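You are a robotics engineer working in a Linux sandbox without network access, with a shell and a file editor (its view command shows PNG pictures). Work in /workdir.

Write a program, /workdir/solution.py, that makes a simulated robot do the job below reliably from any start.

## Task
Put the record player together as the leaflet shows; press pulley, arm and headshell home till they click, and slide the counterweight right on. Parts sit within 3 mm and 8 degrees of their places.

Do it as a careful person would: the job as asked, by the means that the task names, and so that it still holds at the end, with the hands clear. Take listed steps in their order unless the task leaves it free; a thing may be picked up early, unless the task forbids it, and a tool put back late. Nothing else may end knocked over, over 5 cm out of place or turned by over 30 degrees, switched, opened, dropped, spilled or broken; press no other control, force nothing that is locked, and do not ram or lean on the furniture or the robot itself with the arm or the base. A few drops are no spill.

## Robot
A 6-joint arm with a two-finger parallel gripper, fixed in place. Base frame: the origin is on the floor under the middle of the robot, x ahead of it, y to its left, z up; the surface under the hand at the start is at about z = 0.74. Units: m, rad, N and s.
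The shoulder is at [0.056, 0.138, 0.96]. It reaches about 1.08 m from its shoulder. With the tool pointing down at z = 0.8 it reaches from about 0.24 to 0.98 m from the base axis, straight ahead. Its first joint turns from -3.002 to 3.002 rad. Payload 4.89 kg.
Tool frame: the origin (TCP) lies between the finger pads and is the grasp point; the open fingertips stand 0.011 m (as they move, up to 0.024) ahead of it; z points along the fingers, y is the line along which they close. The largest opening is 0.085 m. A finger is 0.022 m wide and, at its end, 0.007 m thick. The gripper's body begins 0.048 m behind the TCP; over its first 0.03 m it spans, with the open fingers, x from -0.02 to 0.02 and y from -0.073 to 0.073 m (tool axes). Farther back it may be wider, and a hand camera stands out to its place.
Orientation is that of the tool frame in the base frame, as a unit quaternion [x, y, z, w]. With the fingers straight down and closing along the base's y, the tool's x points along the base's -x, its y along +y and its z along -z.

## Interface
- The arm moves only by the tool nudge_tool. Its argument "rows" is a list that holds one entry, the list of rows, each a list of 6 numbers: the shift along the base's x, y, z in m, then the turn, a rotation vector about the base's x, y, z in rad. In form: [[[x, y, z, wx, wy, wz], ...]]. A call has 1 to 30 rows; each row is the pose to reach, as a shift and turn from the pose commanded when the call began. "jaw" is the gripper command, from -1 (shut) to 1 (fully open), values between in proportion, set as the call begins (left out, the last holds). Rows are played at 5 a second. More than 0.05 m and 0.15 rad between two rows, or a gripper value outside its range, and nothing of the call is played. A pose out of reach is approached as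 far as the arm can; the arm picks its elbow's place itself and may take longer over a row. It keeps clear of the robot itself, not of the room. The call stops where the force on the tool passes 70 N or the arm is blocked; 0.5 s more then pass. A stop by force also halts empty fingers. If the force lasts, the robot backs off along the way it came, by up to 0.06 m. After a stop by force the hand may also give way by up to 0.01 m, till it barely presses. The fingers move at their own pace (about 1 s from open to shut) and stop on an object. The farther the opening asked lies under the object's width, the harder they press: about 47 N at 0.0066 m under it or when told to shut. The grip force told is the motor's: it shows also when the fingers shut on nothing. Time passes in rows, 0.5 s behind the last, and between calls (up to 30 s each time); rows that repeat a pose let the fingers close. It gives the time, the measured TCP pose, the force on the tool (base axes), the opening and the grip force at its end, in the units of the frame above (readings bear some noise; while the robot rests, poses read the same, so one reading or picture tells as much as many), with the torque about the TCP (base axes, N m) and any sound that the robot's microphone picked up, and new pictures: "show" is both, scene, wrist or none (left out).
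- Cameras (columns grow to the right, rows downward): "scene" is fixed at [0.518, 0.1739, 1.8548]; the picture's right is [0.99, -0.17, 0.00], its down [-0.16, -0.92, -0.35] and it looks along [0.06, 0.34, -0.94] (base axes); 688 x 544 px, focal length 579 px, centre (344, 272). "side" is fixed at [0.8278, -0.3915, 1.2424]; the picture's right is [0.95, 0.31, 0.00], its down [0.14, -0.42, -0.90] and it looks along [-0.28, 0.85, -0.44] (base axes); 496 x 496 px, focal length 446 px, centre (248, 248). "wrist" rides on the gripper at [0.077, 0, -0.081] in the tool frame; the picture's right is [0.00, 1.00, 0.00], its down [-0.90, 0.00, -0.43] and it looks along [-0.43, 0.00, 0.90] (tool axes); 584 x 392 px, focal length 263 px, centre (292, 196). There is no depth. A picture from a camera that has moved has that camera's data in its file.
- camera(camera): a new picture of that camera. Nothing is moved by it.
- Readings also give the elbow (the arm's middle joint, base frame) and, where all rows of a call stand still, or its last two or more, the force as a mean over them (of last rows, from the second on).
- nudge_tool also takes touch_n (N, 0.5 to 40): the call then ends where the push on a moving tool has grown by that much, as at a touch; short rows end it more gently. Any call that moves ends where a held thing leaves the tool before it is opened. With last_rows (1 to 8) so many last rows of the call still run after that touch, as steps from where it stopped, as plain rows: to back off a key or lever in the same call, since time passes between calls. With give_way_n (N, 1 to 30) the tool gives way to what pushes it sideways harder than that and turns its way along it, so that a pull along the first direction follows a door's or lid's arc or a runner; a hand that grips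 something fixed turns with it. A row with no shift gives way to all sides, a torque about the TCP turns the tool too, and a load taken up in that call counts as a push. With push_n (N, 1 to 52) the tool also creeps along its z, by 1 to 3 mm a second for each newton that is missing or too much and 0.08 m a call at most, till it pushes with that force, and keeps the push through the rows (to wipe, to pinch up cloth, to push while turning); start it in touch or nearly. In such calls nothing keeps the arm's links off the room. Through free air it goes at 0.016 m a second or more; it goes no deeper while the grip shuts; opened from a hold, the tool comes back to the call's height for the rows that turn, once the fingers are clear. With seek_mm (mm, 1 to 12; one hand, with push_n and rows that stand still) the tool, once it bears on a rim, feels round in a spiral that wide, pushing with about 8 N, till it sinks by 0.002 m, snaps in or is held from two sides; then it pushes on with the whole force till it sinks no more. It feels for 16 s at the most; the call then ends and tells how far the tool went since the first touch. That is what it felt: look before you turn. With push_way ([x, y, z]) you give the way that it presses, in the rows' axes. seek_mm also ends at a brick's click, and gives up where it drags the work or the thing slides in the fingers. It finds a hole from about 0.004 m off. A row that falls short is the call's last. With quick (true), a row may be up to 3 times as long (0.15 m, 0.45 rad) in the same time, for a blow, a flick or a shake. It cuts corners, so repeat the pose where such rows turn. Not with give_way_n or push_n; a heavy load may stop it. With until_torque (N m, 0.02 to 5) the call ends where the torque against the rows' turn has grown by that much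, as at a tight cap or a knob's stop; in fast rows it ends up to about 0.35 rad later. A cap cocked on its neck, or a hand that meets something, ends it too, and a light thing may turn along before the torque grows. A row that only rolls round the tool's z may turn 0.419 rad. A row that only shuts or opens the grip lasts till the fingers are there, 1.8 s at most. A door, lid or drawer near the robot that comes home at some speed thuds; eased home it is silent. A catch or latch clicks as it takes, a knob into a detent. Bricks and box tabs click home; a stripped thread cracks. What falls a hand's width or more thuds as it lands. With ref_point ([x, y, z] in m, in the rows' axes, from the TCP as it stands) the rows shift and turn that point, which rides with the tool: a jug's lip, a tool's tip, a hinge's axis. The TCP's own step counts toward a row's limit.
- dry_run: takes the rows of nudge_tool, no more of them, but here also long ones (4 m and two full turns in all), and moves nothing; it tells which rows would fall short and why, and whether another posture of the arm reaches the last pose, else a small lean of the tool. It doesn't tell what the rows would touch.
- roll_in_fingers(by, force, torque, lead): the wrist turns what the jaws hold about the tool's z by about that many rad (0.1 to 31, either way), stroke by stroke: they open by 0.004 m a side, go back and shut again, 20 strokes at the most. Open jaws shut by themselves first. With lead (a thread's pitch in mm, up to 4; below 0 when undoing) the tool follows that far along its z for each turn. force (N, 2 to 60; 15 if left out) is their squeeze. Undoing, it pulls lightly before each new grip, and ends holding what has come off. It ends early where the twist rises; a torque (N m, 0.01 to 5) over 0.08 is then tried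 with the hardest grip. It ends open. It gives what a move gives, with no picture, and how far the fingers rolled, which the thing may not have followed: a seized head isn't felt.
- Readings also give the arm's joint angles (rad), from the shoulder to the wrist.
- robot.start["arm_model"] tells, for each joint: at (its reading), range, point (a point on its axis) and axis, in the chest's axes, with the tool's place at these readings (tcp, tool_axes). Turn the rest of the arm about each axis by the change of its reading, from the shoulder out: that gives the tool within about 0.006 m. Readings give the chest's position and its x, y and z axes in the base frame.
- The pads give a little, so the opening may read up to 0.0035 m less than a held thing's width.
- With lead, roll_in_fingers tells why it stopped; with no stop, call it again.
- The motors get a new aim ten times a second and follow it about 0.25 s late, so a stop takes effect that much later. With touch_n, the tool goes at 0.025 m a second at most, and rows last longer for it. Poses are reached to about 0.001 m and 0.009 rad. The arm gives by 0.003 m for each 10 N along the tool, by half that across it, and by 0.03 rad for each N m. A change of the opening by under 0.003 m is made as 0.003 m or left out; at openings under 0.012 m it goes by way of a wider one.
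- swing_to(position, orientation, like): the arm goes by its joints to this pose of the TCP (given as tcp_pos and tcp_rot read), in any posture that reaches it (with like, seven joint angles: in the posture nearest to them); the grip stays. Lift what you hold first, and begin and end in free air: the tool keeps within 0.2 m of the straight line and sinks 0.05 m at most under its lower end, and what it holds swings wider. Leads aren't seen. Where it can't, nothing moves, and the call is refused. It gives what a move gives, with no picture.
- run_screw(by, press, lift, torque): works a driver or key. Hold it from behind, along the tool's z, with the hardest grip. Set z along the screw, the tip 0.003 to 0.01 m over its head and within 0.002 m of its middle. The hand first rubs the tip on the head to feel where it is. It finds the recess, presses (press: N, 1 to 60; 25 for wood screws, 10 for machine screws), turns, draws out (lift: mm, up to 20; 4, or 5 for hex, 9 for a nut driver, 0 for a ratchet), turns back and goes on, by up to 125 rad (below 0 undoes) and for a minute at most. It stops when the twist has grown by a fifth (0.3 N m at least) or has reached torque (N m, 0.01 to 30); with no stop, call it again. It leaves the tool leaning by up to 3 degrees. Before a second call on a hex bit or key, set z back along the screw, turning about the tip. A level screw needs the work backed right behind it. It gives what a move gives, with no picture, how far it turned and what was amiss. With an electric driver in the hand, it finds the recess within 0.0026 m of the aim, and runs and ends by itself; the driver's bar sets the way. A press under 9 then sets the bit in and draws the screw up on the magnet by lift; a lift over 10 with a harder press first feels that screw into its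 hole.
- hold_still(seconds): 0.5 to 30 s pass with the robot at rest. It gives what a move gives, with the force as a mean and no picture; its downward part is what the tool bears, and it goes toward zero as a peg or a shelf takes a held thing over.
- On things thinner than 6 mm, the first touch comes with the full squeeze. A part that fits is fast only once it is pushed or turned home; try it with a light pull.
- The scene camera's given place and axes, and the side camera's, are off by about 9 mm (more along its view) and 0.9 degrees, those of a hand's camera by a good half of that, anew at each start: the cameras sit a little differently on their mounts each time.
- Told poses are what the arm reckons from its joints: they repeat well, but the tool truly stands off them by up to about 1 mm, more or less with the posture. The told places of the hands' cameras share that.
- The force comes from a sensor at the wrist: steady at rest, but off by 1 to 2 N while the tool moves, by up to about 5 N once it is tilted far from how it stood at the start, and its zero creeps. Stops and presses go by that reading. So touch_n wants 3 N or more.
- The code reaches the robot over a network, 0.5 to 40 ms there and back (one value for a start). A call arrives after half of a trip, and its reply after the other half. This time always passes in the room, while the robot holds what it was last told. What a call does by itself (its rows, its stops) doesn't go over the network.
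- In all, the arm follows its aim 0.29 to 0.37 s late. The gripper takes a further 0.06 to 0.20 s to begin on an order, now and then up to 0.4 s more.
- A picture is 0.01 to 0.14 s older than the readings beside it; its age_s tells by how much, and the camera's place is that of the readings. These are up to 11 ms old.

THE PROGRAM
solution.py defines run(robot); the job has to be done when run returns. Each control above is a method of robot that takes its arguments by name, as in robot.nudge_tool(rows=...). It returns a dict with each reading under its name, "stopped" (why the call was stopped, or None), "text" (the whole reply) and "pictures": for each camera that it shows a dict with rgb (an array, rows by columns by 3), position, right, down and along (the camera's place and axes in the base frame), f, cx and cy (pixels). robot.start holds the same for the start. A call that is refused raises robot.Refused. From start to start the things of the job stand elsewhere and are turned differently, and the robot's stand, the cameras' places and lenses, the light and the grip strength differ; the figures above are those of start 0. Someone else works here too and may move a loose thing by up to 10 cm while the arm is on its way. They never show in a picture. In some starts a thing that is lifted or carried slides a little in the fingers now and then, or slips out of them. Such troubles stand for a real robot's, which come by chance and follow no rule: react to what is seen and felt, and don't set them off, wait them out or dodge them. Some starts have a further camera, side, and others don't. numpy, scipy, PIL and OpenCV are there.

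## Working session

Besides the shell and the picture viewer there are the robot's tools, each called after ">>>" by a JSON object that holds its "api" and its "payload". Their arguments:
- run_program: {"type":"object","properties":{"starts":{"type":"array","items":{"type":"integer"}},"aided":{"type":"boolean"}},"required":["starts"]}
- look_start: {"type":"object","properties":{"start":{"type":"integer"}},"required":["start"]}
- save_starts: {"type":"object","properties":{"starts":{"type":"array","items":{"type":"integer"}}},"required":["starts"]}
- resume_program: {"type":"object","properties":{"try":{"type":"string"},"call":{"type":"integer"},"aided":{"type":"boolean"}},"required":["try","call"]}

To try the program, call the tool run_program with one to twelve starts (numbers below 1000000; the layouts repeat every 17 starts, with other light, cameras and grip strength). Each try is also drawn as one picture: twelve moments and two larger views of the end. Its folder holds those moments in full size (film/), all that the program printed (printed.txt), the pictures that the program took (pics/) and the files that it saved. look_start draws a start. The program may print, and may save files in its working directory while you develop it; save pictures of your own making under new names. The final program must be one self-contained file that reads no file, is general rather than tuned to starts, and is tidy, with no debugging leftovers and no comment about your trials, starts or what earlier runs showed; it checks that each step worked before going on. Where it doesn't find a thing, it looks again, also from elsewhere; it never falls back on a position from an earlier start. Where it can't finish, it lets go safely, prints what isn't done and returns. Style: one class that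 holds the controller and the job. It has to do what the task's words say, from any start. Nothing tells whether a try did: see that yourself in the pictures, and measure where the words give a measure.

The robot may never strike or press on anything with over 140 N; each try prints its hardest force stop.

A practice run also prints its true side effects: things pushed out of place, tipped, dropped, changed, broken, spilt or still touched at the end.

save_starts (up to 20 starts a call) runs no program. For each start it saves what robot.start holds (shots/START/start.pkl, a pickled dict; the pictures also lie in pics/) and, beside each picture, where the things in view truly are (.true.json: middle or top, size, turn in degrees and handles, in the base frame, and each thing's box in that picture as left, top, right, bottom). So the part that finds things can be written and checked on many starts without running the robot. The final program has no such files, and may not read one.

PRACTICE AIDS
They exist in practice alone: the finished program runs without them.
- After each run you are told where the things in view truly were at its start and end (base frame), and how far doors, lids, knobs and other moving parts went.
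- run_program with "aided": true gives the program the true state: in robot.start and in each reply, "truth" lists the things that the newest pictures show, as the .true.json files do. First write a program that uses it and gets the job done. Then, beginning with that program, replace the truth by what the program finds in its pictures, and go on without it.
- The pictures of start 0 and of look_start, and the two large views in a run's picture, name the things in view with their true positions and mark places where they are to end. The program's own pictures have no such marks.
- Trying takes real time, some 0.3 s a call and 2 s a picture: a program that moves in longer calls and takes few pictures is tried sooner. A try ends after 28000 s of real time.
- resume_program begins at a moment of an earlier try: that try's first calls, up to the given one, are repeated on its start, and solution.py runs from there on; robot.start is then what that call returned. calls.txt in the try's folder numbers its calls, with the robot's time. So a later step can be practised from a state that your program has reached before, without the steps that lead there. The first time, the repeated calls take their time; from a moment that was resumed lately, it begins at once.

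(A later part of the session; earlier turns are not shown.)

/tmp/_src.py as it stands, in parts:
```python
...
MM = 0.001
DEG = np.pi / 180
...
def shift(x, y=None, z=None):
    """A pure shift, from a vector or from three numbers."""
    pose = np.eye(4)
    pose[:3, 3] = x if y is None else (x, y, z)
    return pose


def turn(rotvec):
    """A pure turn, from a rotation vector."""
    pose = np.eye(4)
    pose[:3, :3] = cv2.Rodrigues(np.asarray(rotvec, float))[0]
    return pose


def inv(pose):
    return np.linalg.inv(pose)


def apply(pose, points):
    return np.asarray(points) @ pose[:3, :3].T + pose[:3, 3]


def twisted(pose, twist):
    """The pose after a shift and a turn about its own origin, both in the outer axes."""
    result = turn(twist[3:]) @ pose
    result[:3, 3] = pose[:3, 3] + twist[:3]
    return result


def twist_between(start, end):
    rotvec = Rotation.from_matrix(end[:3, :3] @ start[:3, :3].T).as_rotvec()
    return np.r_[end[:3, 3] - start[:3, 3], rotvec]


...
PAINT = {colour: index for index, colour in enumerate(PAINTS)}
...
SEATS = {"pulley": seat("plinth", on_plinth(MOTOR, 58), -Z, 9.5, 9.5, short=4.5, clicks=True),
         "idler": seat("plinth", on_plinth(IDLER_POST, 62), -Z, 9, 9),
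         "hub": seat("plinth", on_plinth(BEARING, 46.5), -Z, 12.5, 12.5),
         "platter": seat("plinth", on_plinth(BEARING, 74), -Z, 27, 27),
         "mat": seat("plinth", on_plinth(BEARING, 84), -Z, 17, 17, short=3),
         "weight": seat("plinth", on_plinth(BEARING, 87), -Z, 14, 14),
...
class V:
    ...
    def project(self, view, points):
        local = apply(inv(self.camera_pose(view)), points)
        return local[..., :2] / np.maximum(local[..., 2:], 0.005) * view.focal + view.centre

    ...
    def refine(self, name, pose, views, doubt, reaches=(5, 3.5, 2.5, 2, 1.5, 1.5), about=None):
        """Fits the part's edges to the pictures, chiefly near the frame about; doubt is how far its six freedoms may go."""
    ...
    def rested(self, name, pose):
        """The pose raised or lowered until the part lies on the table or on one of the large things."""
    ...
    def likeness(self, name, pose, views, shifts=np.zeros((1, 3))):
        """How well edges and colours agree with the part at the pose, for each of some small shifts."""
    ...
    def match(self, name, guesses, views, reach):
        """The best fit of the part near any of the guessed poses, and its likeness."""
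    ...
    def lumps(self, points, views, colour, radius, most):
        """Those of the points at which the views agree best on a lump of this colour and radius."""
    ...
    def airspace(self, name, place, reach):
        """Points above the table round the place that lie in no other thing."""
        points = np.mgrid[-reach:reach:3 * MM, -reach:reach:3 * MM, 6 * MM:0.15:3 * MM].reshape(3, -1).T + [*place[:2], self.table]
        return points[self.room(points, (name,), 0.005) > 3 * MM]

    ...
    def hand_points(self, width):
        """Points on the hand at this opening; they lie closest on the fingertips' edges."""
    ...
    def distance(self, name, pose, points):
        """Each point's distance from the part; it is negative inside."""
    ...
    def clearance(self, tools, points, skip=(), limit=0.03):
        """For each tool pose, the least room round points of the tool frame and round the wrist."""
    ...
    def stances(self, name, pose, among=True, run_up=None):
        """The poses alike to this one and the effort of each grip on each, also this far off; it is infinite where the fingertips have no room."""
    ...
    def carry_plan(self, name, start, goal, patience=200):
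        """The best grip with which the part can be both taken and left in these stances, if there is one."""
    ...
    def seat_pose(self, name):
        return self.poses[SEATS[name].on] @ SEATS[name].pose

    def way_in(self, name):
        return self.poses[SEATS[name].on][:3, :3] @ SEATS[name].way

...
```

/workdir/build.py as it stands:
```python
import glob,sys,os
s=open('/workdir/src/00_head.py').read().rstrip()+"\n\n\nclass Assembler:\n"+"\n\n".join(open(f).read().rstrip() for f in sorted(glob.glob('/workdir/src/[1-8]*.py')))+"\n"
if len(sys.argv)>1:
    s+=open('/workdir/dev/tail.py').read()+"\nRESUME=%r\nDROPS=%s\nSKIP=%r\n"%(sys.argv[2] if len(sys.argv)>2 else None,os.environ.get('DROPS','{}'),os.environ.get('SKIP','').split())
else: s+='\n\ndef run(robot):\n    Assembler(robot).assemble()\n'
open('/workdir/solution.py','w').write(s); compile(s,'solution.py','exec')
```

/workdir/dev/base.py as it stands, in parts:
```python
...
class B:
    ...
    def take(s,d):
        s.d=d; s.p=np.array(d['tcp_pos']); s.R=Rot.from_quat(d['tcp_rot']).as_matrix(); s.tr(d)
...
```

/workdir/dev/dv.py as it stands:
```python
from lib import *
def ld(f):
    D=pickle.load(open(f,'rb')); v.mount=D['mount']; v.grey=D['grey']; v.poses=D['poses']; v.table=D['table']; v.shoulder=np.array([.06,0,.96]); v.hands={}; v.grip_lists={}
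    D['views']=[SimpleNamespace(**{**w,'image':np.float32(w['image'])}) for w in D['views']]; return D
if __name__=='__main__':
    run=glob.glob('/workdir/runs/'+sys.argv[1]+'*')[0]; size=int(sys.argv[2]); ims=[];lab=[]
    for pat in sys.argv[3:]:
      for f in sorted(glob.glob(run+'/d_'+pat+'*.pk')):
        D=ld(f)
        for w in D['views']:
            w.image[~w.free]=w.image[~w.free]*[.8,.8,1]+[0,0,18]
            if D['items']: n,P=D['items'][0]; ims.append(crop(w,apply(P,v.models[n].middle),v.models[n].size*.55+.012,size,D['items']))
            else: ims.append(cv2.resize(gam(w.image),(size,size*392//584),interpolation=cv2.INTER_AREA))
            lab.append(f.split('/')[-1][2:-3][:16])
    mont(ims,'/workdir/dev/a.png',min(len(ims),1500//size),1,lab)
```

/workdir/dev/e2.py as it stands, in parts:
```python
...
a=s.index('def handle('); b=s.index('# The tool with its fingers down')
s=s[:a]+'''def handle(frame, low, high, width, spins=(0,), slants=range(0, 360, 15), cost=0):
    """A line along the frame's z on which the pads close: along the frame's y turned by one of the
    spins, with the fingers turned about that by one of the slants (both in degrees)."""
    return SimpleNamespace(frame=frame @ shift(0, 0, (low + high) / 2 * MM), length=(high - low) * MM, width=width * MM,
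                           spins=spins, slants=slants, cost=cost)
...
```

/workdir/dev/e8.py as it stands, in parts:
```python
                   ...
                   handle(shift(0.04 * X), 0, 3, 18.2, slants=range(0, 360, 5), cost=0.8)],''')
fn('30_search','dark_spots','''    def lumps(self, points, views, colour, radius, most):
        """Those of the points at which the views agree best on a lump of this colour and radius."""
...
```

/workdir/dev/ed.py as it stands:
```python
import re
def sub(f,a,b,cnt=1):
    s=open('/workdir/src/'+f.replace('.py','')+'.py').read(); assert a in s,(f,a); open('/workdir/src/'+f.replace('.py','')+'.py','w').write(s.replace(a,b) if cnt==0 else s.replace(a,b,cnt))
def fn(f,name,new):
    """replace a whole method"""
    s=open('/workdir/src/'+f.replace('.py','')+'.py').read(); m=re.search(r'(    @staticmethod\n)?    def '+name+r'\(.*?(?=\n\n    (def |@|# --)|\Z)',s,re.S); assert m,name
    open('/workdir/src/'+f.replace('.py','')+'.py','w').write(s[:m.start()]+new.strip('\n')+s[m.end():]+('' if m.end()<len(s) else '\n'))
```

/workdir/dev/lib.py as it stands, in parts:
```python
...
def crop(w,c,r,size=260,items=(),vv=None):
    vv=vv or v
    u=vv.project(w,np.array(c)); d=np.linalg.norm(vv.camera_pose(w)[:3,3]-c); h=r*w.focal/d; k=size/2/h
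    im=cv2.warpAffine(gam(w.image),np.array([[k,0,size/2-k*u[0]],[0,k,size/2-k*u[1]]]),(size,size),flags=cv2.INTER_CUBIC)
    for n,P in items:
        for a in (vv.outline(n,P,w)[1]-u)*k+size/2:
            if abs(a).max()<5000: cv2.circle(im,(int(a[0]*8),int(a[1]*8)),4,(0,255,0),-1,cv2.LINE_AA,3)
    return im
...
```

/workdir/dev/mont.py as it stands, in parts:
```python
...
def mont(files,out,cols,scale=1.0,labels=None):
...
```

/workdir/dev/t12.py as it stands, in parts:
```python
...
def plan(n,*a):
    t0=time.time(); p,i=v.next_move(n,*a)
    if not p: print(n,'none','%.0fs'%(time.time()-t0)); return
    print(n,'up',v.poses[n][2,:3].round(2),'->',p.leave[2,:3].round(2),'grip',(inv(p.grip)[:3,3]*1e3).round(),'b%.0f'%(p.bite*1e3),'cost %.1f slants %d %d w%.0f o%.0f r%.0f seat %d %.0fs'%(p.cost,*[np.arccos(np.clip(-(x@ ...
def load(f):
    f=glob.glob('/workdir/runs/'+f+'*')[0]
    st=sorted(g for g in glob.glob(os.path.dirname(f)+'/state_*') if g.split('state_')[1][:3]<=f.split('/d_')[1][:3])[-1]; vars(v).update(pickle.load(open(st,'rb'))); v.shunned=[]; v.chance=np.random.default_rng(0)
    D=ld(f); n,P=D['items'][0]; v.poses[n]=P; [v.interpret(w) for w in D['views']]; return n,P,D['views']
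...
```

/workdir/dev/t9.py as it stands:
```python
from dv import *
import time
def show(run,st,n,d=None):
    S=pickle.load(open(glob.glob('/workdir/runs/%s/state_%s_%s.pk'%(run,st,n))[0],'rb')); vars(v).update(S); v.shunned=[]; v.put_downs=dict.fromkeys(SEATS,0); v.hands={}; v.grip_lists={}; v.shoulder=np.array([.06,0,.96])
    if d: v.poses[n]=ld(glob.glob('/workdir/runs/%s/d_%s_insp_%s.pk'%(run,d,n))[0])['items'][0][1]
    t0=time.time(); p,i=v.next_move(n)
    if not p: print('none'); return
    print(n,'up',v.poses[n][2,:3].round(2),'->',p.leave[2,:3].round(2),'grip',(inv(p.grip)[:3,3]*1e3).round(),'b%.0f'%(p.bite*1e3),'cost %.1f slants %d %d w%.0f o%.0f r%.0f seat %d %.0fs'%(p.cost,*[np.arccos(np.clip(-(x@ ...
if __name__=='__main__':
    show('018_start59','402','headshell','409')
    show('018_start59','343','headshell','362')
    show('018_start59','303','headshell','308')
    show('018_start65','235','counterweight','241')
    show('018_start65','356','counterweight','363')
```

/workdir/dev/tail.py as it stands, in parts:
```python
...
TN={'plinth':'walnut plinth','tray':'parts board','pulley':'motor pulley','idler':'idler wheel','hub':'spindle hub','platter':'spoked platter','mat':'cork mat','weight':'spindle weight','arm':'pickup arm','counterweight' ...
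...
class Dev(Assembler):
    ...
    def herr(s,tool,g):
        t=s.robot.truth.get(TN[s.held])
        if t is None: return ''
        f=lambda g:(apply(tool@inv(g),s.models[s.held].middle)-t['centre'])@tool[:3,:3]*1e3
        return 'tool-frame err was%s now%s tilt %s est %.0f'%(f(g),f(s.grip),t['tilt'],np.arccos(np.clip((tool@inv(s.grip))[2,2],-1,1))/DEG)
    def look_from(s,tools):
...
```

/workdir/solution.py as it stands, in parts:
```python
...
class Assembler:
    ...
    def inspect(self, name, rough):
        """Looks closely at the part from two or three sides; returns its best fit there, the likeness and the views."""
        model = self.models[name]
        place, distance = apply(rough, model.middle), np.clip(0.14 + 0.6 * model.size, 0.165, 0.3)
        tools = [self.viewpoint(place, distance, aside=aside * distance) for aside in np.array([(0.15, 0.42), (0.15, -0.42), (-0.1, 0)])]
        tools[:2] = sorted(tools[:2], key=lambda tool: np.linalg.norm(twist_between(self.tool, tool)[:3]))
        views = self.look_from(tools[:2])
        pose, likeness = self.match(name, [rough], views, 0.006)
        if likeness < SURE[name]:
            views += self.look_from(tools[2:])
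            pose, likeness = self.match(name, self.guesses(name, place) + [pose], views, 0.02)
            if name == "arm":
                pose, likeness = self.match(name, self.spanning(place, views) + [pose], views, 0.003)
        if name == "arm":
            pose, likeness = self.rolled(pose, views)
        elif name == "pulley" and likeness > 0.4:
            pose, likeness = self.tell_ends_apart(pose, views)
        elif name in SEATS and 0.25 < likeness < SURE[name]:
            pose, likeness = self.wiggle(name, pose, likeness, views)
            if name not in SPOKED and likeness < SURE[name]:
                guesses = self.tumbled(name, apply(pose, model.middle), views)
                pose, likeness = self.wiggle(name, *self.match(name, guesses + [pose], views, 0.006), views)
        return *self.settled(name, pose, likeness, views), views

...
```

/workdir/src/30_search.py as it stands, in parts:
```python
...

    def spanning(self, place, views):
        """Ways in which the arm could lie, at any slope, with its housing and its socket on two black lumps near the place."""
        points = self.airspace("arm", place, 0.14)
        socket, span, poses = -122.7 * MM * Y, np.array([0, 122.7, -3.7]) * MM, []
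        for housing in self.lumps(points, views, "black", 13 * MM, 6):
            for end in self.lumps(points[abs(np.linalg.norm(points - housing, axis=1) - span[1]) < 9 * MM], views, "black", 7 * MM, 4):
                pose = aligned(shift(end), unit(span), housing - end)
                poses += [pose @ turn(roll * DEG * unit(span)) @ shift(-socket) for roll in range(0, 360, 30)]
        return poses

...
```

```bash
cd /workdir; grep -E "plan|SETBACK|inspect|TESTDROP|NOPLAN|DRAG|dragged" runs/021_start108/log.txt | sed 's/  */ /g' | cut -c1-150 | awk '/TESTDROP mat/{c++} c>=2' | head -9; cd dev; export OMP_NUM_THREADS=1 OPENBLAS_NUM_THREADS=1; f=$(grep -E "inspect" ../runs/021_start108/log.txt | awk '{print $1}' | tr -d '#' | awk -v n=$(grep TESTDROP ../runs/021_start108/log.txt | tail -1 | awk '{print $1}' | tr -d '#') '$1>n' | head -1); python3 dv.py 021_start108 420 ${f}_insp
```

```text
#149 t347 TESTDROP mat [593.8 6.6 916.9]
#152 t351 SETBACK the mat slipped out of the fingers
#160 t364 inspect mat 0.43 [552.2 11.7 823.8] up [0.0, -0.0, 1.0] truth d[-47.8 1.7 -9.2] tilt 11 misfit [-2.5 0.7 0.1]
#174 t402 inspect mat 0.42 [552. 11.7 823.7] up [-0.0, -0.0, 1.0] truth d[-48. 1.7 -9.3] tilt 11 misfit [-2.6 0.6 0. ]
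#180 t414 inspect mat 0.41 [650.4 17.5 795.9] up [-0.06, 0.6, 0.8] truth d[ 50.4 7.5 -37.1] tilt 11
#212 t496 inspect mat 0.41 [552. 11.7 824.2] up [0.0, -0.0, 1.0] truth d[-48. 1.7 -8.8] tilt 11 misfit [-2. 0.6 0.1]
#242 t572 inspect mat 0.42 [552.2 11.7 824.1] up [-0.0, -0.0, 1.0] truth d[-47.8 1.7 -8.9] tilt 11 misfit [-2.2 0.7 0.1]
#242 t572 SETBACK the mat is not to be seen
#250 t585 inspect mat 0.43 [552. 11.9 823.7] up [0.0, -0.0, 1.0] truth d[-48. 1.9 -9.3] tilt 11 misfit [-2.5 0.8 0.2]
```

View /workdir/dev/a.png

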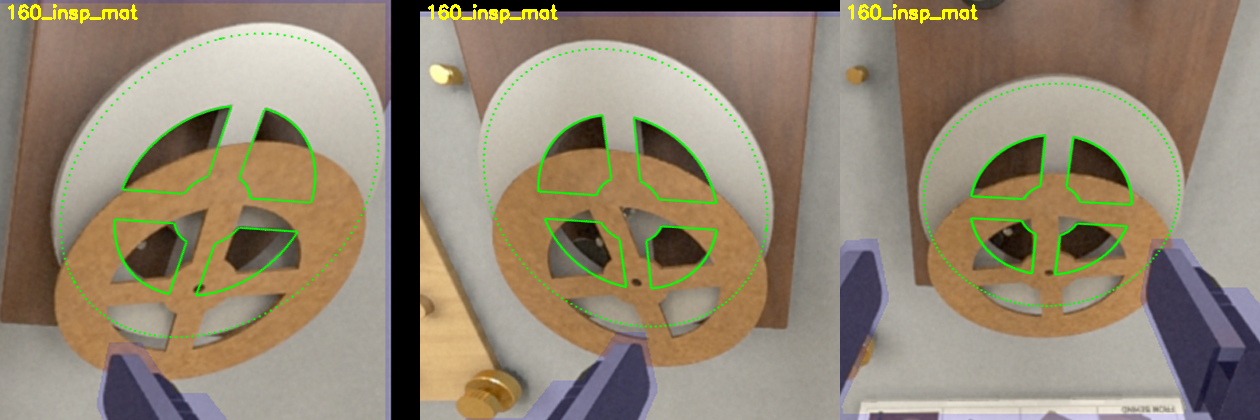

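```bash
cd /workdir/dev; cat > e10.py <<'E'
from ed import *
sub('30_search','''    def spanning(self, place, views):''','''    def cork_fits(self, place, views):
        """Fits of the mat, at any slope, to the outline of its colour alone, so that the platter cannot mislead them."""
        masks = [SimpleNamespace(**{**vars(view), "image": 255 * cv2.GaussianBlur(view.paints[..., [PAINT["cork"]] * 3], (0, 0), 1.5)})
                 for view in views]
        spots = [self.lumps(self.airspace("mat", place, 0.12)[::7], views, "cork", 0.07, 1)[0], place]
        return [self.refine("mat", shift(spot) @ turn(yaw * DEG * Z), masks, [0.03, 0.03, 0.03, 0.4, 0.4, 0.4], np.geomspace(40, 3, 12))
                for spot in spots for yaw in (0, 30, 60)]

    def spanning(self, place, views):''')
E
python3 e10.py; cat > t13.py <<'E'
from t12 import *
for pat in sys.argv[1:]:
  for f in sorted(glob.glob('/workdir/runs/'+pat)):
    n,P,W=load(f[len('/workdir/runs/'):-3]); D=pickle.load(open(f,'rb')); t=D['truth'][TN[n]]
    l0=v.likeness(n,P,W)[0]
    if l0>.9: continue
    t0=time.time(); G=v.cork_fits(apply(P,v.models[n].middle),W); Q,l=v.match(n,G,W,.003); l1=l
    print(f.split('/')[-1],'%.2f'%l0,'d0',(P[:3,3]-t['centre'])*1e3,np.array([v.likeness(n,g,W)[0] for g in G]),'%.2f'%l,'d',(apply(Q,v.models[n].middle)-t['centre'])*1e3,'tilt %.0f'%(np.arccos(Q[2,2])/DEG),t['tilt'],'%.0fs'%(time.time()-t0),flush=True)
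E
export OMP_NUM_THREADS=1 OPENBLAS_NUM_THREADS=1; python3 t13.py '021_start108/d_[12]*insp_mat*' '020_start*/d_*insp_mat*' '021_start9*/d_*insp_mat*'
```

```text
d_160_insp_mat.pk 0.43 d0 [-47.83   1.73 -10.7 ] [0.29 0.28 0.27 0.27 0.24 0.24] 0.29 d [-32.95  -2.74  23.01] tilt 16 11 3s
d_174_insp_mat.pk 0.42 d0 [-47.97   1.72 -10.85] [0.28 0.28 0.28 0.29 0.27 0.26] 0.32 d [-29.12 -14.29  19.77] tilt 12 11 3s
d_180_insp_mat.pk 0.41 d0 [ 49.46   7.51 -38.31] [0.38 0.36 0.29 0.28 0.28 0.29] 0.38 d [ 13.47 -15.14 -57.28] tilt 19 11 3s
d_212_insp_mat.pk 0.41 d0 [-47.96   1.73 -10.27] [0.27 0.27 0.31 0.26 0.26 0.27] 0.31 d [-29.22 -13.49  19.14] tilt 11 11 4s
d_242_insp_mat.pk 0.42 d0 [-47.81   1.71 -10.45] [0.28 0.3  0.32 0.28 0.25 0.27] 0.32 d [-29.74 -12.23  20.53] tilt 12 11 4s
d_250_insp_mat.pk 0.43 d0 [-47.97   1.93 -10.76] [0.29 0.28 0.28 0.26 0.25 0.25] 0.31 d [-33.03  -2.36  23.35] tilt 14 11 4s
d_264_insp_mat.pk 0.41 d0 [-47.95   1.73 -10.89] [0.29 0.27 0.31 0.26 0.25 0.28] 0.31 d [-34.54  -3.96  20.84] tilt 5 11 3s
d_270_insp_mat.pk 0.41 d0 [ 49.01   1.52 -28.28] [0.35 0.32 0.34 0.26 0.28 0.27] 0.36 d [ 12.9   10.98 -57.79] tilt 20 11 3s
d_401_insp_mat.pk 0.14 d0 [-58.18 -47.4    0.32] [0.28 0.28 0.25 0.13 0.23 0.32] 0.34 d [-27.25 -21.12  16.61] tilt 30 29 3s
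d_415_insp_mat.pk 0.62 d0 [-127.69 -104.95   35.83] [0.95 0.95 0.66 0.12 0.15 0.15] 0.96 d [ 0.69 -0.52 -0.56] tilt 29 29 3s
d_443_insp_mat.pk 0.22 d0 [-72.51 -27.77  25.68] [0.25 0.22 0.29 0.17 0.18 0.23] 0.31 d [-26.16  19.56  18.1 ] tilt 23 18 3s
d_457_insp_mat.pk 0.61 d0 [-146.21 -108.2    50.87] [0.58 0.39 0.92 0.08 0.16 0.16] 0.95 d [-0.06 -0.61 -1.03] tilt 19 18 3s
d_475_insp_mat.pk 0.16 d0 [  5.37 -77.16  -1.47] [0.23 0.25 0.29 0.23 0.2  0.15] 0.30 d [-21.82 -14.92   8.07] tilt 27 19 4s
d_489_insp_mat.pk 0.61 d0 [   5.09 -191.4    49.9 ] [0.37 0.32 0.45 0.21 0.22 0.2 ] 0.47 d [ -6.1  -38.52  34.01] tilt 23 19 3s
d_524_insp_mat.pk 0.43 d0 [ -5.94 -33.32  -4.51] [0.24 0.24 0.29 0.27 0.26 0.22] 0.30 d [ -8.23 -36.48  -1.  ] tilt 2 1 4s
d_156_insp_mat.pk 0.21 d0 [ 29.26 -34.97  11.04] [0.22 0.29 0.26 0.28 0.27 0.26] 0.30 d [-29.31   3.99 -32.67] tilt 32 21 3s
d_189_insp_mat.pk 0.20 d0 [ 20.07 -38.54 -11.12] [0.26 0.19 0.22 0.2  0.22 0.28] 0.27 d [ 10.38 -28.94  11.65] tilt 27 27 4s
d_203_insp_mat.pk 0.62 d0 [  15.58 -173.42   37.57] [0.4  0.39 0.44 0.26 0.15 0.14] 0.46 d [ -4.03 -39.71  38.57] tilt 30 27 3s
```

```bash
cd /workdir/dev; cat > e11.py <<'E'
from ed import *
fn('30_search','cork_fits','''    def cork_fits(self, place, views):
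        """Poses of the mat, at any slope, bred to cover just its colour in the views, so that the platter cannot mislead them."""
        grid = np.mgrid[-110:111:10, -110:111:10, 2:3].reshape(3, -1).T * MM
        grid = grid[np.linalg.norm(grid, axis=1) < 0.112]
        signs, spread = -np.sign(self.distance("mat", np.eye(4), grid)), np.array([0.05, 0.05, 0.03, 0.3, 0.3, 0.6])
        corks = [cv2.GaussianBlur(np.minimum(1, 3 * view.paints[..., PAINT["cork"]]) - 0.5 * view.free, (0, 0), 2) for view in views]
        twists = np.zeros((100, 6))
        for share in np.geomspace(1, 0.02, 20):
            twists = np.repeat(twists, 15, 0) + share * spread * self.chance.normal(size=(1500, 6))
            points = grid @ Rotation.from_rotvec(twists[:, 3:]).inv().as_matrix() + (place + twists[:, :3])[:, None]
            scores = sum(cv2.remap(cork, np.float32(self.project(view, points)), None, cv2.INTER_LINEAR) @ signs for cork, view in zip(corks, views))
            twists = twists[np.argsort(-scores)[:100]]
        return [twisted(shift(place), twist) for twist in twists[:20]]
''')
E
python3 e11.py; sed -i 's/G,W,.003)/G,W,.003); Q,l=v.wiggle(n,Q,l,W)/; s/np.array(\[v.likeness(n,g,W)\[0\] for g in G\])/(G[0][:3,3]-t["centre"])*1e3/' t13.py; export OMP_NUM_THREADS=1 OPENBLAS_NUM_THREADS=1; python3 t13.py '021_start108/d_1*insp_mat*' '020_start*/d_*insp_mat*' '021_start9*/d_*insp_mat*'
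```

```text
d_160_insp_mat.pk 0.43 d0 [-47.83   1.73 -10.7 ] [-0.58 -0.16 -1.92] 1.09 d [ 0.04 -0.19  0.14] tilt 11 11 3s
d_174_insp_mat.pk 0.42 d0 [-47.97   1.72 -10.85] [-1.23 -0.21 -1.44] 1.07 d [-0.07 -0.2  -0.08] tilt 11 11 3s
d_180_insp_mat.pk 0.41 d0 [ 49.46   7.51 -38.31] [-0.3  -0.52 -0.78] 1.10 d [-0.02 -0.55  0.42] tilt 11 11 3s
d_401_insp_mat.pk 0.14 d0 [-58.18 -47.4    0.32] [-0.53 -0.86 -2.06] 0.99 d [ 0.32 -0.23 -0.13] tilt 29 29 3s
d_415_insp_mat.pk 0.62 d0 [-127.69 -104.95   35.83] [-1.02 -0.83 -1.97] 0.96 d [ 0.69 -0.52 -0.56] tilt 29 29 3s
d_443_insp_mat.pk 0.22 d0 [-72.51 -27.77  25.68] [-1.47 -0.21 -1.45] 1.02 d [-0.3  -0.32 -1.09] tilt 19 18 3s
d_457_insp_mat.pk 0.61 d0 [-146.21 -108.2    50.87] [-0.92  0.14 -2.05] 0.95 d [-0.06 -0.61 -1.02] tilt 19 18 3s
d_475_insp_mat.pk 0.16 d0 [  5.37 -77.16  -1.47] [-0.83 -2.05 -2.98] 1.00 d [-0.72 -1.83 -1.24] tilt 19 19 3s
d_489_insp_mat.pk 0.61 d0 [   5.09 -191.4    49.9 ] [-1.5  -2.17 -2.34] 0.98 d [-1.17 -1.73 -1.3 ] tilt 19 19 2s
d_524_insp_mat.pk 0.43 d0 [ -5.94 -33.32  -4.51] [-0.51 -0.1  -1.9 ] 1.06 d [-0.49 -0.06 -0.28] tilt 1 1 3s
d_156_insp_mat.pk 0.21 d0 [ 29.26 -34.97  11.04] [ 0.62 -0.21 -2.2 ] 1.01 d [ 0.38  0.08 -0.71] tilt 21 21 3s
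d_189_insp_mat.pk 0.20 d0 [ 20.07 -38.54 -11.12] [-0.14 -0.57 -1.99] 0.94 d [-0.24  0.74 -0.26] tilt 28 27 3s
d_203_insp_mat.pk 0.62 d0 [  15.58 -173.42   37.57] [-0.29  0.13 -2.34] 0.94 d [-0.14  0.79 -0.19] tilt 28 27 3s
```

```bash
cd /workdir/dev; cat > e12.py <<'E'
from ed import *
sub('50_move','''                pose, likeness = self.match(name, self.spanning(place, views) + [pose], views, 0.003)
''','''                pose, likeness = self.match(name, self.spanning(place, views) + [pose], views, 0.003)
            elif name == "mat":
                pose, likeness = self.match(name, self.cork_fits(place, views) + [pose], views, 0.003)
''')
E
python3 e12.py; cd ..; SKIP="pulley idler" DROPS="{'arm':1,'counterweight':2,'headshell':3}" python3 build.py dev; tail -3 solution.py
```

```text
RESUME=None
DROPS={'arm':1,'counterweight':2,'headshell':3}
SKIP=['pulley', 'idler']
```

>>> {"api": "run_program", "payload": {"starts": [110,111,113,116,117], "aided": true}}

```text
start 110: the program ran to its end; ended at 1876 s after 886 calls; force stops 0; side effects: none; picture: runs/022_start110/film.png
truly, at the start (base frame, m): walnut plinth middle [0.514, 0.564, 0.793], turned -55.0 degrees; spoked platter middle [0.256, 0.729, 0.775], turned -39.0 degrees; cork mat middle [0.392, 0.896, 0.771], turned -39.0 degrees; spindle hub middle [0.638, 0.351, 0.777], turned -6.0 degrees; idler wheel middle [0.687, 0.408, 0.763], turned -46.0 degrees; spindle weight middle [0.815, 0.56, 0.767], turned -63.0 degrees; counterweight middle [0.85, 0.462, 0.766], turned -46.0 degrees; motor pulley middle [0.586, 0.26, 0.747], turned -29.0 degrees; pickup arm middle [0.897, 0.31, 0.754], turned 33.0 degrees; headshell middle [0.742, 0.348, 0.759], turned -46.0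 degrees; parts board middle [0.778, 0.393, 0.762], turned -46.0 degrees
truly, at the end (base frame, m): walnut plinth middle [0.514, 0.564, 0.793], turned -55.0 degrees; spoked platter middle [0.491, 0.596, 0.819], turned -18.0 degrees; cork mat middle [0.491, 0.596, 0.825], turned 35.0 degrees; spindle hub middle [0.491, 0.596, 0.813], turned 46.0 degrees; idler wheel middle [0.686, 0.408, 0.763], turned -45.0 degrees; spindle weight middle [0.491, 0.596, 0.844], turned -42.0 degrees; counterweight middle [0.649, 0.526, 0.844], turned -55.0 degrees; motor pulley middle [0.584, 0.257, 0.747], turned -27.0 degrees; pickup arm middle [0.591, 0.486, 0.834], turned -55.0 degrees; headshell middle [0.595, 0.354, 0.751], turned -6.0 degrees
Setback: the mat slipped out of the fingers.
Setback: the fingers did not close on the mat as they should.
Setback: the fingers did not close on the mat as they should.
Setback: the fingers did not close on the mat as they should.
Setback: the fingers did not close on the mat as they should.
Setback: the fingers met something on their way to the arm.
Setback: the arm slipped out of the fingers.
Setback: the counterweight slipped out of the fingers.
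Setback: the counterweight slipped out of the fingers.
Setback: the headshell slipped out of the fingers.
Setback: the fingers met something on their way to the headshell.
Setback: the fingers met something on their way to the headshell.
Setback: the fingers did not close on the headshell as they should.
Setback: the fingers did not close on the headshell as they should.
Setback: the fingers met something on their way to the headshell.
Setback: the fingers did not close on the headshell as they should.
Setback: the fingers met something on their way to the headshell.
Setback: the fingers met something on their way to the headshell.
Setback: the fingers did not close on the headshell as they should.
Setback: the fingers met something on their way to the headshell.
Setback: the fingers met something on their way to the headshell.
Setback: the fingers did not close on the headshell as they should.
Setback: the fingers met something on their way to the headshell.
Setback: the fingers did not close on the headshell as they should.
Setback: the fingers met something on their way to the headshell.
Setback: the headshell slipped out of the fingers.
Not in place: pulley, idler, headshell.

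start 111: the program ran to its end; ended at 1527 s after 692 calls; force stops 0; side effects: none; picture: runs/022_start111/film.png
truly, at the start (base frame, m): walnut plinth middle [0.524, 0.473, 0.793], turned -48.0 degrees; spoked platter middle [0.219, 0.653, 0.775], turned -39.0 degrees; cork mat middle [0.353, 0.822, 0.771], turned -39.0 degrees; spindle hub middle [0.819, 0.495, 0.767], turned -2.0 degrees; idler wheel middle [0.674, 0.302, 0.763], turned -44.0 degrees; spindle weight middle [0.787, 0.415, 0.767], turned -44.0 degrees; counterweight middle [0.835, 0.362, 0.766], turned -44.0 degrees; motor pulley middle [0.488, 0.177, 0.747], turned -25.0 degrees; pickup arm middle [0.864, 0.219, 0.758], turned -56.0 degrees; headshell middle [0.732, 0.244, 0.759], turned -44.0 degrees
truly, at the end (base frame, m): walnut plinth middle [0.524, 0.472, 0.793], turned -48.0 degrees; spoked platter middle [0.498, 0.501, 0.819], turned -48.0 degrees; cork mat middle [0.498, 0.501, 0.825], turned -138.0 degrees; spindle hub middle [0.498, 0.502, 0.813], turned 8.0 degrees; idler wheel middle [0.675, 0.301, 0.763], turned -44.0 degrees; spindle weight middle [0.498, 0.502, 0.844], turned -15.0 degrees; counterweight middle [0.662, 0.45, 0.844], turned 132.0 degrees; motor pulley middle [0.488, 0.177, 0.747], turned -25.0 degrees; pickup arm middle [0.609, 0.403, 0.834], turned -48.0 degrees; headshell middle [0.531, 0.325, 0.841], turned -48.0 degrees
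Setback: the arm slipped out of the fingers.
Setback: the counterweight slipped out of the fingers.
Setback: the counterweight slipped out of the fingers.
Setback: the fingers met something on their way to the counterweight.
Setback: the headshell slipped out of the fingers.
Setback: the headshell slipped out of the fingers.
Setback: the headshell slipped out of the fingers.
Setback: the fingers did not close on the headshell as they should.
Not in place: pulley, idler.

start 113: the program ran to its end; ended at 1419 s after 657 calls; force stops 0; side effects: none; picture: runs/022_start113/film.png
truly, at the start (base frame, m): walnut plinth middle [0.626, -0.136, 0.793], turned 7.0 degrees; spoked platter middle [0.523, 0.255, 0.775], turned -101.0 degrees; cork mat middle [0.735, 0.213, 0.771], turned -101.0 degrees; spindle hub middle [0.432, -0.306, 0.767], turned -179.0 degrees; idler wheel middle [0.614, -0.368, 0.763], turned -92.0 degrees; spindle weight middle [0.724, -0.385, 0.767], turned -106.0 degrees; counterweight middle [0.766, -0.447, 0.766], turned -92.0 degrees; motor pulley middle [0.482, -0.31, 0.747], turned 21.0 degrees; pickup arm middle [0.721, -0.624, 0.754], turned -48.0 degrees; headshell middle [0.609, -0.449, 0.759], turned -92.0 degrees; parts board middle [0.667, -0.444, 0.762], turned -92.0 degrees
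truly, at the end (base frame, m): walnut plinth middle [0.626, -0.136, 0.793], turned 7.0 degrees; spoked platter middle [0.586, -0.141, 0.819], turned -172.0 degrees; cork mat middle [0.586, -0.141, 0.825], turned -172.0 degrees; spindle hub middle [0.586, -0.141, 0.813], turned -144.0 degrees; idler wheel middle [0.614, -0.368, 0.763], turned -92.0 degrees; spindle weight middle [0.586, -0.141, 0.844], turned -80.0 degrees; counterweight middle [0.721, -0.034, 0.844], turned -173.0 degrees; motor pulley middle [0.482, -0.31, 0.747], turned 21.0 degrees; pickup arm middle [0.731, -0.105, 0.834], turned 7.0 degrees; headshell middle [0.751, -0.213, 0.841], turned 7.0 degrees; peg stand middle [0.629, 0.234, 0.76], turned -101.0 degrees
Setback: the arm slipped out of the fingers.
Setback: the arm slipped out of the fingers.
Setback: the counterweight slipped out of the fingers.
Setback: the counterweight slipped out of the fingers.
Setback: the counterweight does not go in.
Setback: the headshell slipped out of the fingers.
Setback: the headshell slipped out of the fingers.
Setback: the headshell slipped out of the fingers.
Not in place: pulley, idler.

start 116: the program ran to its end; ended at 1137 s after 552 calls; force stops 0; side effects: none; picture: runs/022_start116/film.png
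truly, at the start (base frame, m): walnut plinth middle [0.426, -0.142, 0.793], turned 92.0 degrees; spoked platter middle [0.44, 0.22, 0.775], turned -90.0 degrees; cork mat middle [0.656, 0.221, 0.771], turned -90.0 degrees; spindle hub middle [0.788, -0.3, 0.767], turned -136.0 degrees; idler wheel middle [0.515, -0.428, 0.763], turned -79.0 degrees; spindle weight middle [0.732, -0.207, 0.757], turned -172.0 degrees; counterweight middle [0.681, -0.474, 0.766], turned -79.0 degrees; motor pulley middle [0.58, -0.216, 0.747], turned -73.0 degrees; pickup arm middle [0.745, -0.562, 0.758], turned -67.0 degrees; headshell middle [0.528, -0.509, 0.759], turned -79.0 degrees; parts board middle [0.583, -0.492, 0.762], turned -79.0 degrees
truly, at the end (base frame, m): walnut plinth middle [0.426, -0.142, 0.793], turned 92.0 degrees; spoked platter middle [0.427, -0.182, 0.819], turned -178.0 degrees; cork mat middle [0.427, -0.182, 0.825], turned -178.0 degrees; spindle hub middle [0.427, -0.182, 0.813], turned 167.0 degrees; idler wheel middle [0.515, -0.428, 0.763], turned -79.0 degrees; spindle weight middle [0.427, -0.182, 0.844], turned 167.0 degrees; counterweight middle [0.681, -0.474, 0.766], turned -79.0 degrees; motor pulley middle [0.58, -0.216, 0.747], turned -73.0 degrees; pickup arm middle [0.442, 0.394, 0.751], turned -134.0 degrees; headshell middle [0.528, -0.509, 0.759], turned -79.0 degrees; peg stand middle [0.548, 0.22, 0.76], turned -90.0 degrees
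Setback: the arm slipped out of the fingers.
Setback: the arm slipped out of the fingers.
Not in place: pulley, idler, arm, counterweight, headshell.

start 117: the program ran to its end; ended at 1070 s after 496 calls; force stops 0; side effects: none; picture: runs/022_start117/film.png
truly, at the start (base frame, m): walnut plinth middle [0.619, -0.174, 0.793], turned 28.0 degrees; spoked platter middle [0.516, 0.127, 0.775], turned -94.0 degrees; cork mat middle [0.732, 0.114, 0.771], turned -94.0 degrees; spindle hub middle [0.9, -0.326, 0.767], turned 165.0 degrees; idler wheel middle [0.595, -0.41, 0.763], turned -90.0 degrees; spindle weight middle [0.688, -0.456, 0.767], turned -127.0 degrees; counterweight middle [0.75, -0.485, 0.766], turned -90.0 degrees; motor pulley middle [0.375, -0.331, 0.747], turned -63.0 degrees; pickup arm middle [0.689, -0.627, 0.754], turned -136.0 degrees; headshell middle [0.593, -0.492, 0.759], turned -90.0 degrees; peg stand middle [0.624, 0.121, 0.76], turned -94.0 degrees
truly, at the end (base frame, m): walnut plinth middle [0.619, -0.174, 0.793], turned 28.0 degrees; spoked platter middle [0.583, -0.193, 0.819], turned -152.0 degrees; cork mat middle [0.584, -0.193, 0.825], turned -152.0 degrees; spindle hub middle [0.584, -0.193, 0.813], turned 58.0 degrees; idler wheel middle [0.595, -0.41, 0.763], turned -90.0 degrees; spindle weight middle [0.584, -0.193, 0.844], turned -111.0 degrees; counterweight middle [0.674, -0.046, 0.844], turned -153.0 degrees; motor pulley middle [0.375, -0.331, 0.747], turned -63.0 degrees; pickup arm middle [0.706, -0.108, 0.834], turned 27.0 degrees; headshell middle [0.763, -0.203, 0.841], turned 27.0 degrees; peg stand middle [0.624, 0.12, 0.76], turned -94.0 degrees
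Setback: the arm slipped out of the fingers.
Setback: the counterweight slipped out of the fingers.
Setback: the counterweight slipped out of the fingers.
Setback: the headshell slipped out of the fingers.
Setback: the headshell slipped out of the fingers.
Setback: the headshell slipped out of the fingers.
Not in place: pulley, idler.
```

```bash
cd /workdir; F='s/  */ /g; s/ t[0-9]* / /; s/tool-frame err//'; grep -E "plan|SETBACK|inspect|TESTDROP|NOPLAN|DRAG|dragged|pick |creep" runs/022_start110/log.txt | sed "$F" | cut -c1-140 | awk '/plan mat/{c++} c>=1' | head -44
```

```text
#104 plan mat grip [ 3. 0. 18.] b6 cost 1.0 slants 14 15 w48 o64 r64 seat 1 4s
#111 creep short 0.4 [ 0.1 -1.2 -0.3]
#113 pick mat l 1.10 w 46.8
#120 SETBACK the mat slipped out of the fingers
#128 inspect mat 1.05 [536.8 592.8 822.5] up [-0.04, 0.04, 1.0] truth d[-1.2 -0.2 -0.5] tilt 3
#128 NOPLAN mat 5s
#128 plan mat grip [ 3. 0. 20.] b5 cost 1.1 slants 1 5 w48 o64 r64 seat 1 4s
#135 creep short -0.4 [-0.3 -0.9 0.1]
#138 pick mat l 1.10 w 8.5
#138 SETBACK the fingers did not close on the mat as they should
#146 inspect mat 1.05 [538.9 621.6 821.7] up [-0.06, 0.02, 1.0] truth d[-2.1 -0.4 -1.3] tilt 3
#146 NOPLAN mat 4s
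#146 plan mat grip [ 3. 0. 21.] b3 cost 1.6 slants 2 5 w48 o64 r64 seat 1 4s
#153 creep short 0.1 [ 0.1 -1.3 1.3]
#156 pick mat l 1.10 w 0.0
#156 SETBACK the fingers did not close on the mat as they should
#164 inspect mat 1.05 [521.1 643.6 821.9] up [-0.03, -0.07, 1.0] truth d[-1.9 -0.4 -0.1] tilt 4
#164 NOPLAN mat 4s
#164 plan mat grip [ 0. 0. 21.] b3 cost 1.4 slants 1 5 w48 o64 r64 seat 1 5s
#171 creep short -0.2 [-0.5 -0.6 0.2]
#172 creep short 2.4 [-0.2 -0.1 1.4]
#176 pick mat l 1.09 w 0.0
#176 SETBACK the fingers did not close on the mat as they should
#184 inspect mat 1.06 [505.5 650.8 821.8] up [-0.04, -0.06, 1.0] truth d[-1.5 -0.2 -0.2] tilt 3
#184 NOPLAN mat 4s
#184 plan mat grip [-3. 0. 21.] b4 cost 1.5 slants 3 0 w48 o64 r64 seat 1 4s
#191 creep short -0.0 [-0.6 -0.5 0.3]
#194 pick mat l 1.09 w 0.0
#194 SETBACK the fingers did not close on the mat as they should
#202 inspect mat 1.06 [490.8 652.6 822.2] up [0.05, -0.02, 1.0] truth d[-1.2 -0.4 -0.8] tilt 3
#202 NOPLAN mat 8s
#202 plan mat grip [ 0. 0. 21.] b4 cost 1.5 slants 3 0 w48 o64 r64 seat 1 5s
#209 creep short 0.3 [-0.6 -0.6 -0.2]
#210 creep short 2.2 [-0.6 -0.5 1. ]
#213 pick mat l 1.09 w 46.4
#221 creep short 3.3 [ 0. -1.2 0.7]
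#228 inspect mat 1.05 [489.9 596.5 825. ] up [-0.0, -0.0, 1.0] truth d[-1.1 0.5 -0. ] tilt 0 misfit [-0.6 1. 0. ]
#233 inspect weight 0.82 [814.3 560.4 765.2] up [-0.0, -0.0, 1.0] truth d[-0.7 0.4 -1.8] tilt 0
#233 plan weight grip [ 7. 0. 43.] b13 cost 0.7 slants 14 15 w38 o54 r54 seat 1 5s
#240 creep short -0.2 [-0.1 -0.5 -0.1]
#242 pick weight l 0.86 w 38.0
#251 creep short 2.9 [ 0.3 -1.6 -2.5]
#258 inspect weight 0.75 [490.3 596.2 843.5] up [0.0, 0.0, 1.0] truth d[-0.7 0.2 -0.5] tilt 0 misfit [-0.4 0.4 0. ]
#265 inspect arm 0.87 [895.5 310.8 753.7] up [1.0, -0.03, 0.03] truth d[-1.5 0.8 -0.3] tilt 90
```

```bash
cd /workdir; F='s/  */ /g; s/ t[0-9]* / /; s/tool-frame err//'; grep -E "plan|SETBACK|inspect|TESTDROP|NOPLAN|DRAG|dragged" runs/022_start116/log.txt | sed "$F" | cut -c1-130 | awk '/plan arm/{c++} c>=1' | head -20
```

```text
#174 plan arm grip [41. 0. 16.] b8 cost 3.6 slants 26 60 w9 o25 r25 seat 1 6s
#185 TESTDROP arm [ 665. -338.8 829.4]
#188 SETBACK the arm slipped out of the fingers
#197 inspect arm 0.83 [ 638.2 -383.3 755.3] up [-1.0, -0.04, 0.04] truth d[1.2 0.7 0.3] tilt 90
#197 plan arm grip [32. 0. 21.] b4 cost 0.9 slants 3 0 w8 o24 r24 seat 0 9s
#220 inspect arm 0.91 [442.2 395.8 751.2] up [-1.0, 0.05, -0.0] truth d[-0.8 1.8 0.2] tilt 90
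#220 plan arm grip [32. -0. 19.] b5 cost 0.4 slants 2 0 w8 o24 r24 seat 0 15s
#241 inspect arm 0.89 [442.3 396.1 751.5] up [-1.0, 0.05, -0.01] truth d[-0.7 1.1 0.5] tilt 90
#241 plan arm grip [32. -0. 19.] b5 cost 0.4 slants 3 0 w8 o24 r24 seat 0 7s
#262 inspect arm 0.87 [442.5 396.4 751.2] up [-1.0, 0.05, -0.02] truth d[-0.5 1.4 0.2] tilt 90
#262 plan arm grip [32. -0. 19.] b5 cost 0.4 slants 3 0 w8 o24 r24 seat 0 6s
#283 inspect arm 0.91 [442.5 395.7 751.5] up [-1.0, 0.05, -0.0] truth d[-0.5 1.7 0.5] tilt 90
#283 plan arm grip [32. -0. 19.] b5 cost 0.4 slants 3 0 w8 o24 r24 seat 0 7s
#304 inspect arm 0.90 [442.3 395.5 751.3] up [-1.0, 0.05, -0.01] truth d[-0.7 1.5 0.3] tilt 90
#304 plan arm grip [32. -0. 19.] b5 cost 0.4 slants 3 0 w8 o24 r24 seat 0 7s
#325 inspect arm 0.90 [442.7 396.2 751.4] up [-1.0, 0.05, -0.01] truth d[-0.3 1.2 0.4] tilt 90
#325 plan arm grip [32. -0. 19.] b5 cost 0.4 slants 3 0 w8 o24 r24 seat 0 7s
#346 inspect arm 0.88 [442.4 396.4 751.9] up [-1.0, 0.05, -0.01] truth d[-0.6 1.4 0.9] tilt 90
#346 plan arm grip [32. -0. 19.] b5 cost 0.4 slants 3 0 w8 o24 r24 seat 0 7s
#367 inspect arm 0.92 [442.4 396.1 751.5] up [-1.0, 0.05, -0.0] truth d[-0.6 1.1 0.5] tilt 90
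```

```bash
cd /workdir; F='s/  */ /g; s/ t[0-9]* / /; s/tool-frame err//'; grep -E "plan|SETBACK|inspect|TESTDROP|NOPLAN|DRAG|dragged|pick |creep" runs/022_start110/log.txt | sed "$F" | cut -c1-125 | awk '/TESTDROP headshell/{c++} c>=1' | grep -v "^#[0-9]* pick" | head -48 | cut -d' ' -f1,2,4- ; cd dev; export OMP_NUM_THREADS=1 OPENBLAS_NUM_THREADS=1; cat > t14.py <<'E'
from t12 import *
n,P,W=load('022_start116/d_241_insp')
print(P[:3,3],v.rested(n,P)[:3,3], P[2,:3])
start=v.stances(n,P); goal=v.stances(n,shift(-SEATS[n].short*v.way_in(n))@v.seat_pose(n),run_up=-(SEATS[n].entry+.012)*v.way_in(n))
print(np.isfinite(start.least).sum(),np.isfinite(goal.least).sum(),np.isfinite(start.least+goal.least).sum(), v.carry_plan(n,start,goal))
p=plan(n); print(twist_between(P,p.leave),p.leave[2,:3])
E
python3 t14.py
```

```text
#598 TESTDROP [563.9 413.7 919.1]
#601 SETBACK headshell slipped out of the fingers
#609 inspect 0.19 [555.1 426.4 793.9] up [-0.0, 0.0, 1.0] truth d[-13.9 17.4 -1.1] tilt 90
#621 inspect 0.71 [568.4 408.6 794. ] up [-0.0, -0.0, 1.0] truth d[-0.6 -0.4 -1. ] tilt 90
#621 plan grip [-9. 0. 12.] b14 cost 1.2 slants 0 0 w17 o27 r33 seat 1 2s
#628 creep 17.3 [-0.1 -1.2 0.2]
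#629 SETBACK fingers met something on their way to the headshell
#635 inspect 0.68 [568.7 408.6 794. ] up [-0.0, -0.0, 1.0] truth d[-0.3 -0.4 -1. ] tilt 90
#635 plan grip [-9. 0. 23.] b3 cost 1.9 slants 0 0 w17 o27 r33 seat 0 4s
#642 creep 6.8 [-0.7 -1.9 -0.1]
#643 SETBACK fingers met something on their way to the headshell
#649 inspect 0.72 [568.4 408.8 794. ] up [-0.0, -0.0, 1.0] truth d[-0.6 -0.2 -1. ] tilt 90
#649 plan grip [ 3. -0. 19.] b5 cost 2.6 slants 15 14 w11 o27 r27 seat 0 5s
#657 creep -0.3 [-0.9 -0.8 -0.2]
#660 SETBACK fingers did not close on the headshell as they should
#667 inspect 0.70 [566.3 410.6 794. ] up [-0.0, -0.0, 1.0] truth d[-0.7 -0.4 -1. ] tilt 90
#667 plan grip [ 3. 0. 21.] b3 cost 2.9 slants 15 14 w11 o27 r27 seat 0 5s
#674 creep -0.1 [-0.4 -1. -0.8]
#677 SETBACK fingers did not close on the headshell as they should
#683 inspect 0.74 [565.9 409.6 795.3] up [0.0, -0.02, 1.0] truth d[-1.1 -0.4 0.3] tilt 90
#683 plan grip [ 3. 0. 21.] b3 cost 2.9 slants 15 14 w11 o27 r27 seat 0 7s
#690 creep 22.0 [-0.3 -3.3 1.8]
#691 SETBACK fingers met something on their way to the headshell
#697 inspect 0.74 [566.3 409.7 795. ] up [0.01, -0.02, 1.0] truth d[-0.7 -0.3 -0. ] tilt 90
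#697 plan grip [-6. 0. 19.] b5 cost 3.2 slants 29 29 w11 o27 r27 seat 0 6s
#704 creep -0.3 [-1.6 -1.2 -1. ]
#707 SETBACK fingers did not close on the headshell as they should
#713 inspect 0.71 [565.4 410.8 794. ] up [-0.0, -0.0, 1.0] truth d[-0.6 -0.2 -1. ] tilt 90
#713 plan grip [-12. 0. 12.] b14 cost 2.7 slants 0 0 w17 o27 r33 seat 0 4s
#720 creep 19.0 [ 0.2 -0.8 0.6]
#721 SETBACK fingers met something on their way to the headshell
#727 inspect 0.73 [565.4 410.9 794. ] up [-0.0, -0.0, 1.0] truth d[-0.6 -0.1 -1. ] tilt 90
#727 plan grip [-12. 0. 23.] b3 cost 3.7 slants 0 0 w17 o23 r33 seat 0 6s
#734 creep 7.3 [ 0.8 -0.9 0.5]
#735 SETBACK fingers met something on their way to the headshell
#741 inspect 0.72 [565.4 411.1 794. ] up [-0.0, -0.0, 1.0] truth d[-0.6 0.1 -1. ] tilt 90
#741 plan grip [ 3. 0. 19.] b5 cost 3.5 slants 30 30 w11 o27 r27 seat 0 9s
#749 creep 0.6 [-1.3 -1.4 -1.1]
#752 SETBACK fingers did not close on the headshell as they should
#759 inspect 0.72 [562.5 413.4 795. ] up [0.0, -0.01, 1.0] truth d[-1.5 -0.6 -0. ] tilt 90
#759 plan grip [ 6. -0. 12.] b12 cost 4.0 slants 0 0 w11 o27 r27 seat 0 10s
#766 creep 19.0 [ 0.4 -0.9 0.3]
#767 SETBACK fingers met something on their way to the headshell
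#773 inspect 0.76 [562.7 413.4 795.1] up [0.0, -0.01, 1.0] truth d[-1.3 -0.6 0.1] tilt 90
#773 plan grip [-0. 0. 19.] b5 cost 4.3 slants 15 14 w11 o27 r27 seat 0 8s
#780 creep 38.9 [ 2.2 -3.9 -1.6]
#781 SETBACK fingers met something on their way to the headshell
#787 inspect 0.76 [562.4 413.5 795.2] up [0.0, -0.01, 1.0] truth d[-1.6 -0.5 0.2] tilt 90
[0.41 0.38 0.75] [0.41 0.38 0.75] [-1.    0.05 -0.01]
1026 4682 124 namespace(cost=np.float64(4.8877467008507764), grip=array([[ 0.  ,  0.71,  0.71, -0.01],
       [ 1.  , -0.  , -0.  ,  0.04],
       [-0.  ,  0.71, -0.71,  0.01],
       [ 0.  ,  0.  ,  0.  ,  1.  ]]), width=np.float64(0.0092), bite=np.float64(0.003500000000000003), take=array([[-0.03, -0.69, -0.72,  0.41],
       [-0.05, -0.72,  0.69,  0.38],
       [-1.  ,  0.05, -0.01,  0.75],
       [ 0.  ,  0.  ,  0.  ,  1.  ]]), opening=np.float64(0.0152), leave=array([[-0.03, -1.  ,  0.  ,  0.37],
       [ 1.  , -0.03,  0.  , -0.03],
       [-0.  ,  0.  ,  1.  ,  0.85],
       [ 0.  ,  0.  ,  0.  ,  1.  ]]), release=np.float64(0.0252))
arm up [-1.    0.05 -0.01] -> [-1.  0.  0.] grip [32. -0. 19.] b5 cost 0.4 slants 3 0 w8 o24 r24 seat 0 6s
[-0.   -0.    0.    0.05 -0.03  0.  ] [-1.  0.  0.]
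```

```bash
cd /workdir/dev; export OMP_NUM_THREADS=1 OPENBLAS_NUM_THREADS=1; cat > t15.py <<'E'
from t12 import *
n,P,W=load('022_start110/d_621_insp')
ims=[crop(w,apply(P,v.models[n].middle),.11,460,[(n,P),('arm',v.poses['arm']),('platter',v.poses['platter'])]) for w in W[:2]]
mont(ims,'/workdir/dev/a.png',3,1,['',''])
print(inv(v.poses['plinth'])@P)
p=plan(n); G=p.take@p.grip
for b in (0,.01,.02,.03,.04,.06): print(b,v.clearance((G@shift(0,0,-b))[None],v.hand_points(p.opening),(n,)))
E
python3 t15.py
```

```text
[[ 1.   -0.08 -0.    0.15]
 [ 0.08  1.    0.   -0.03]
 [ 0.   -0.    1.    0.06]
 [ 0.    0.    0.    1.  ]]
headshell up [-0. -0.  1.] -> [-0. -0.  1.] grip [-9.  0. 12.] b14 cost 1.2 slants 0 0 w17 o27 r33 seat 1 3s
0 [0.]
0.01 [0.]
0.02 [0.]
0.03 [0.]
0.04 [0.01]
0.06 [0.01]
```

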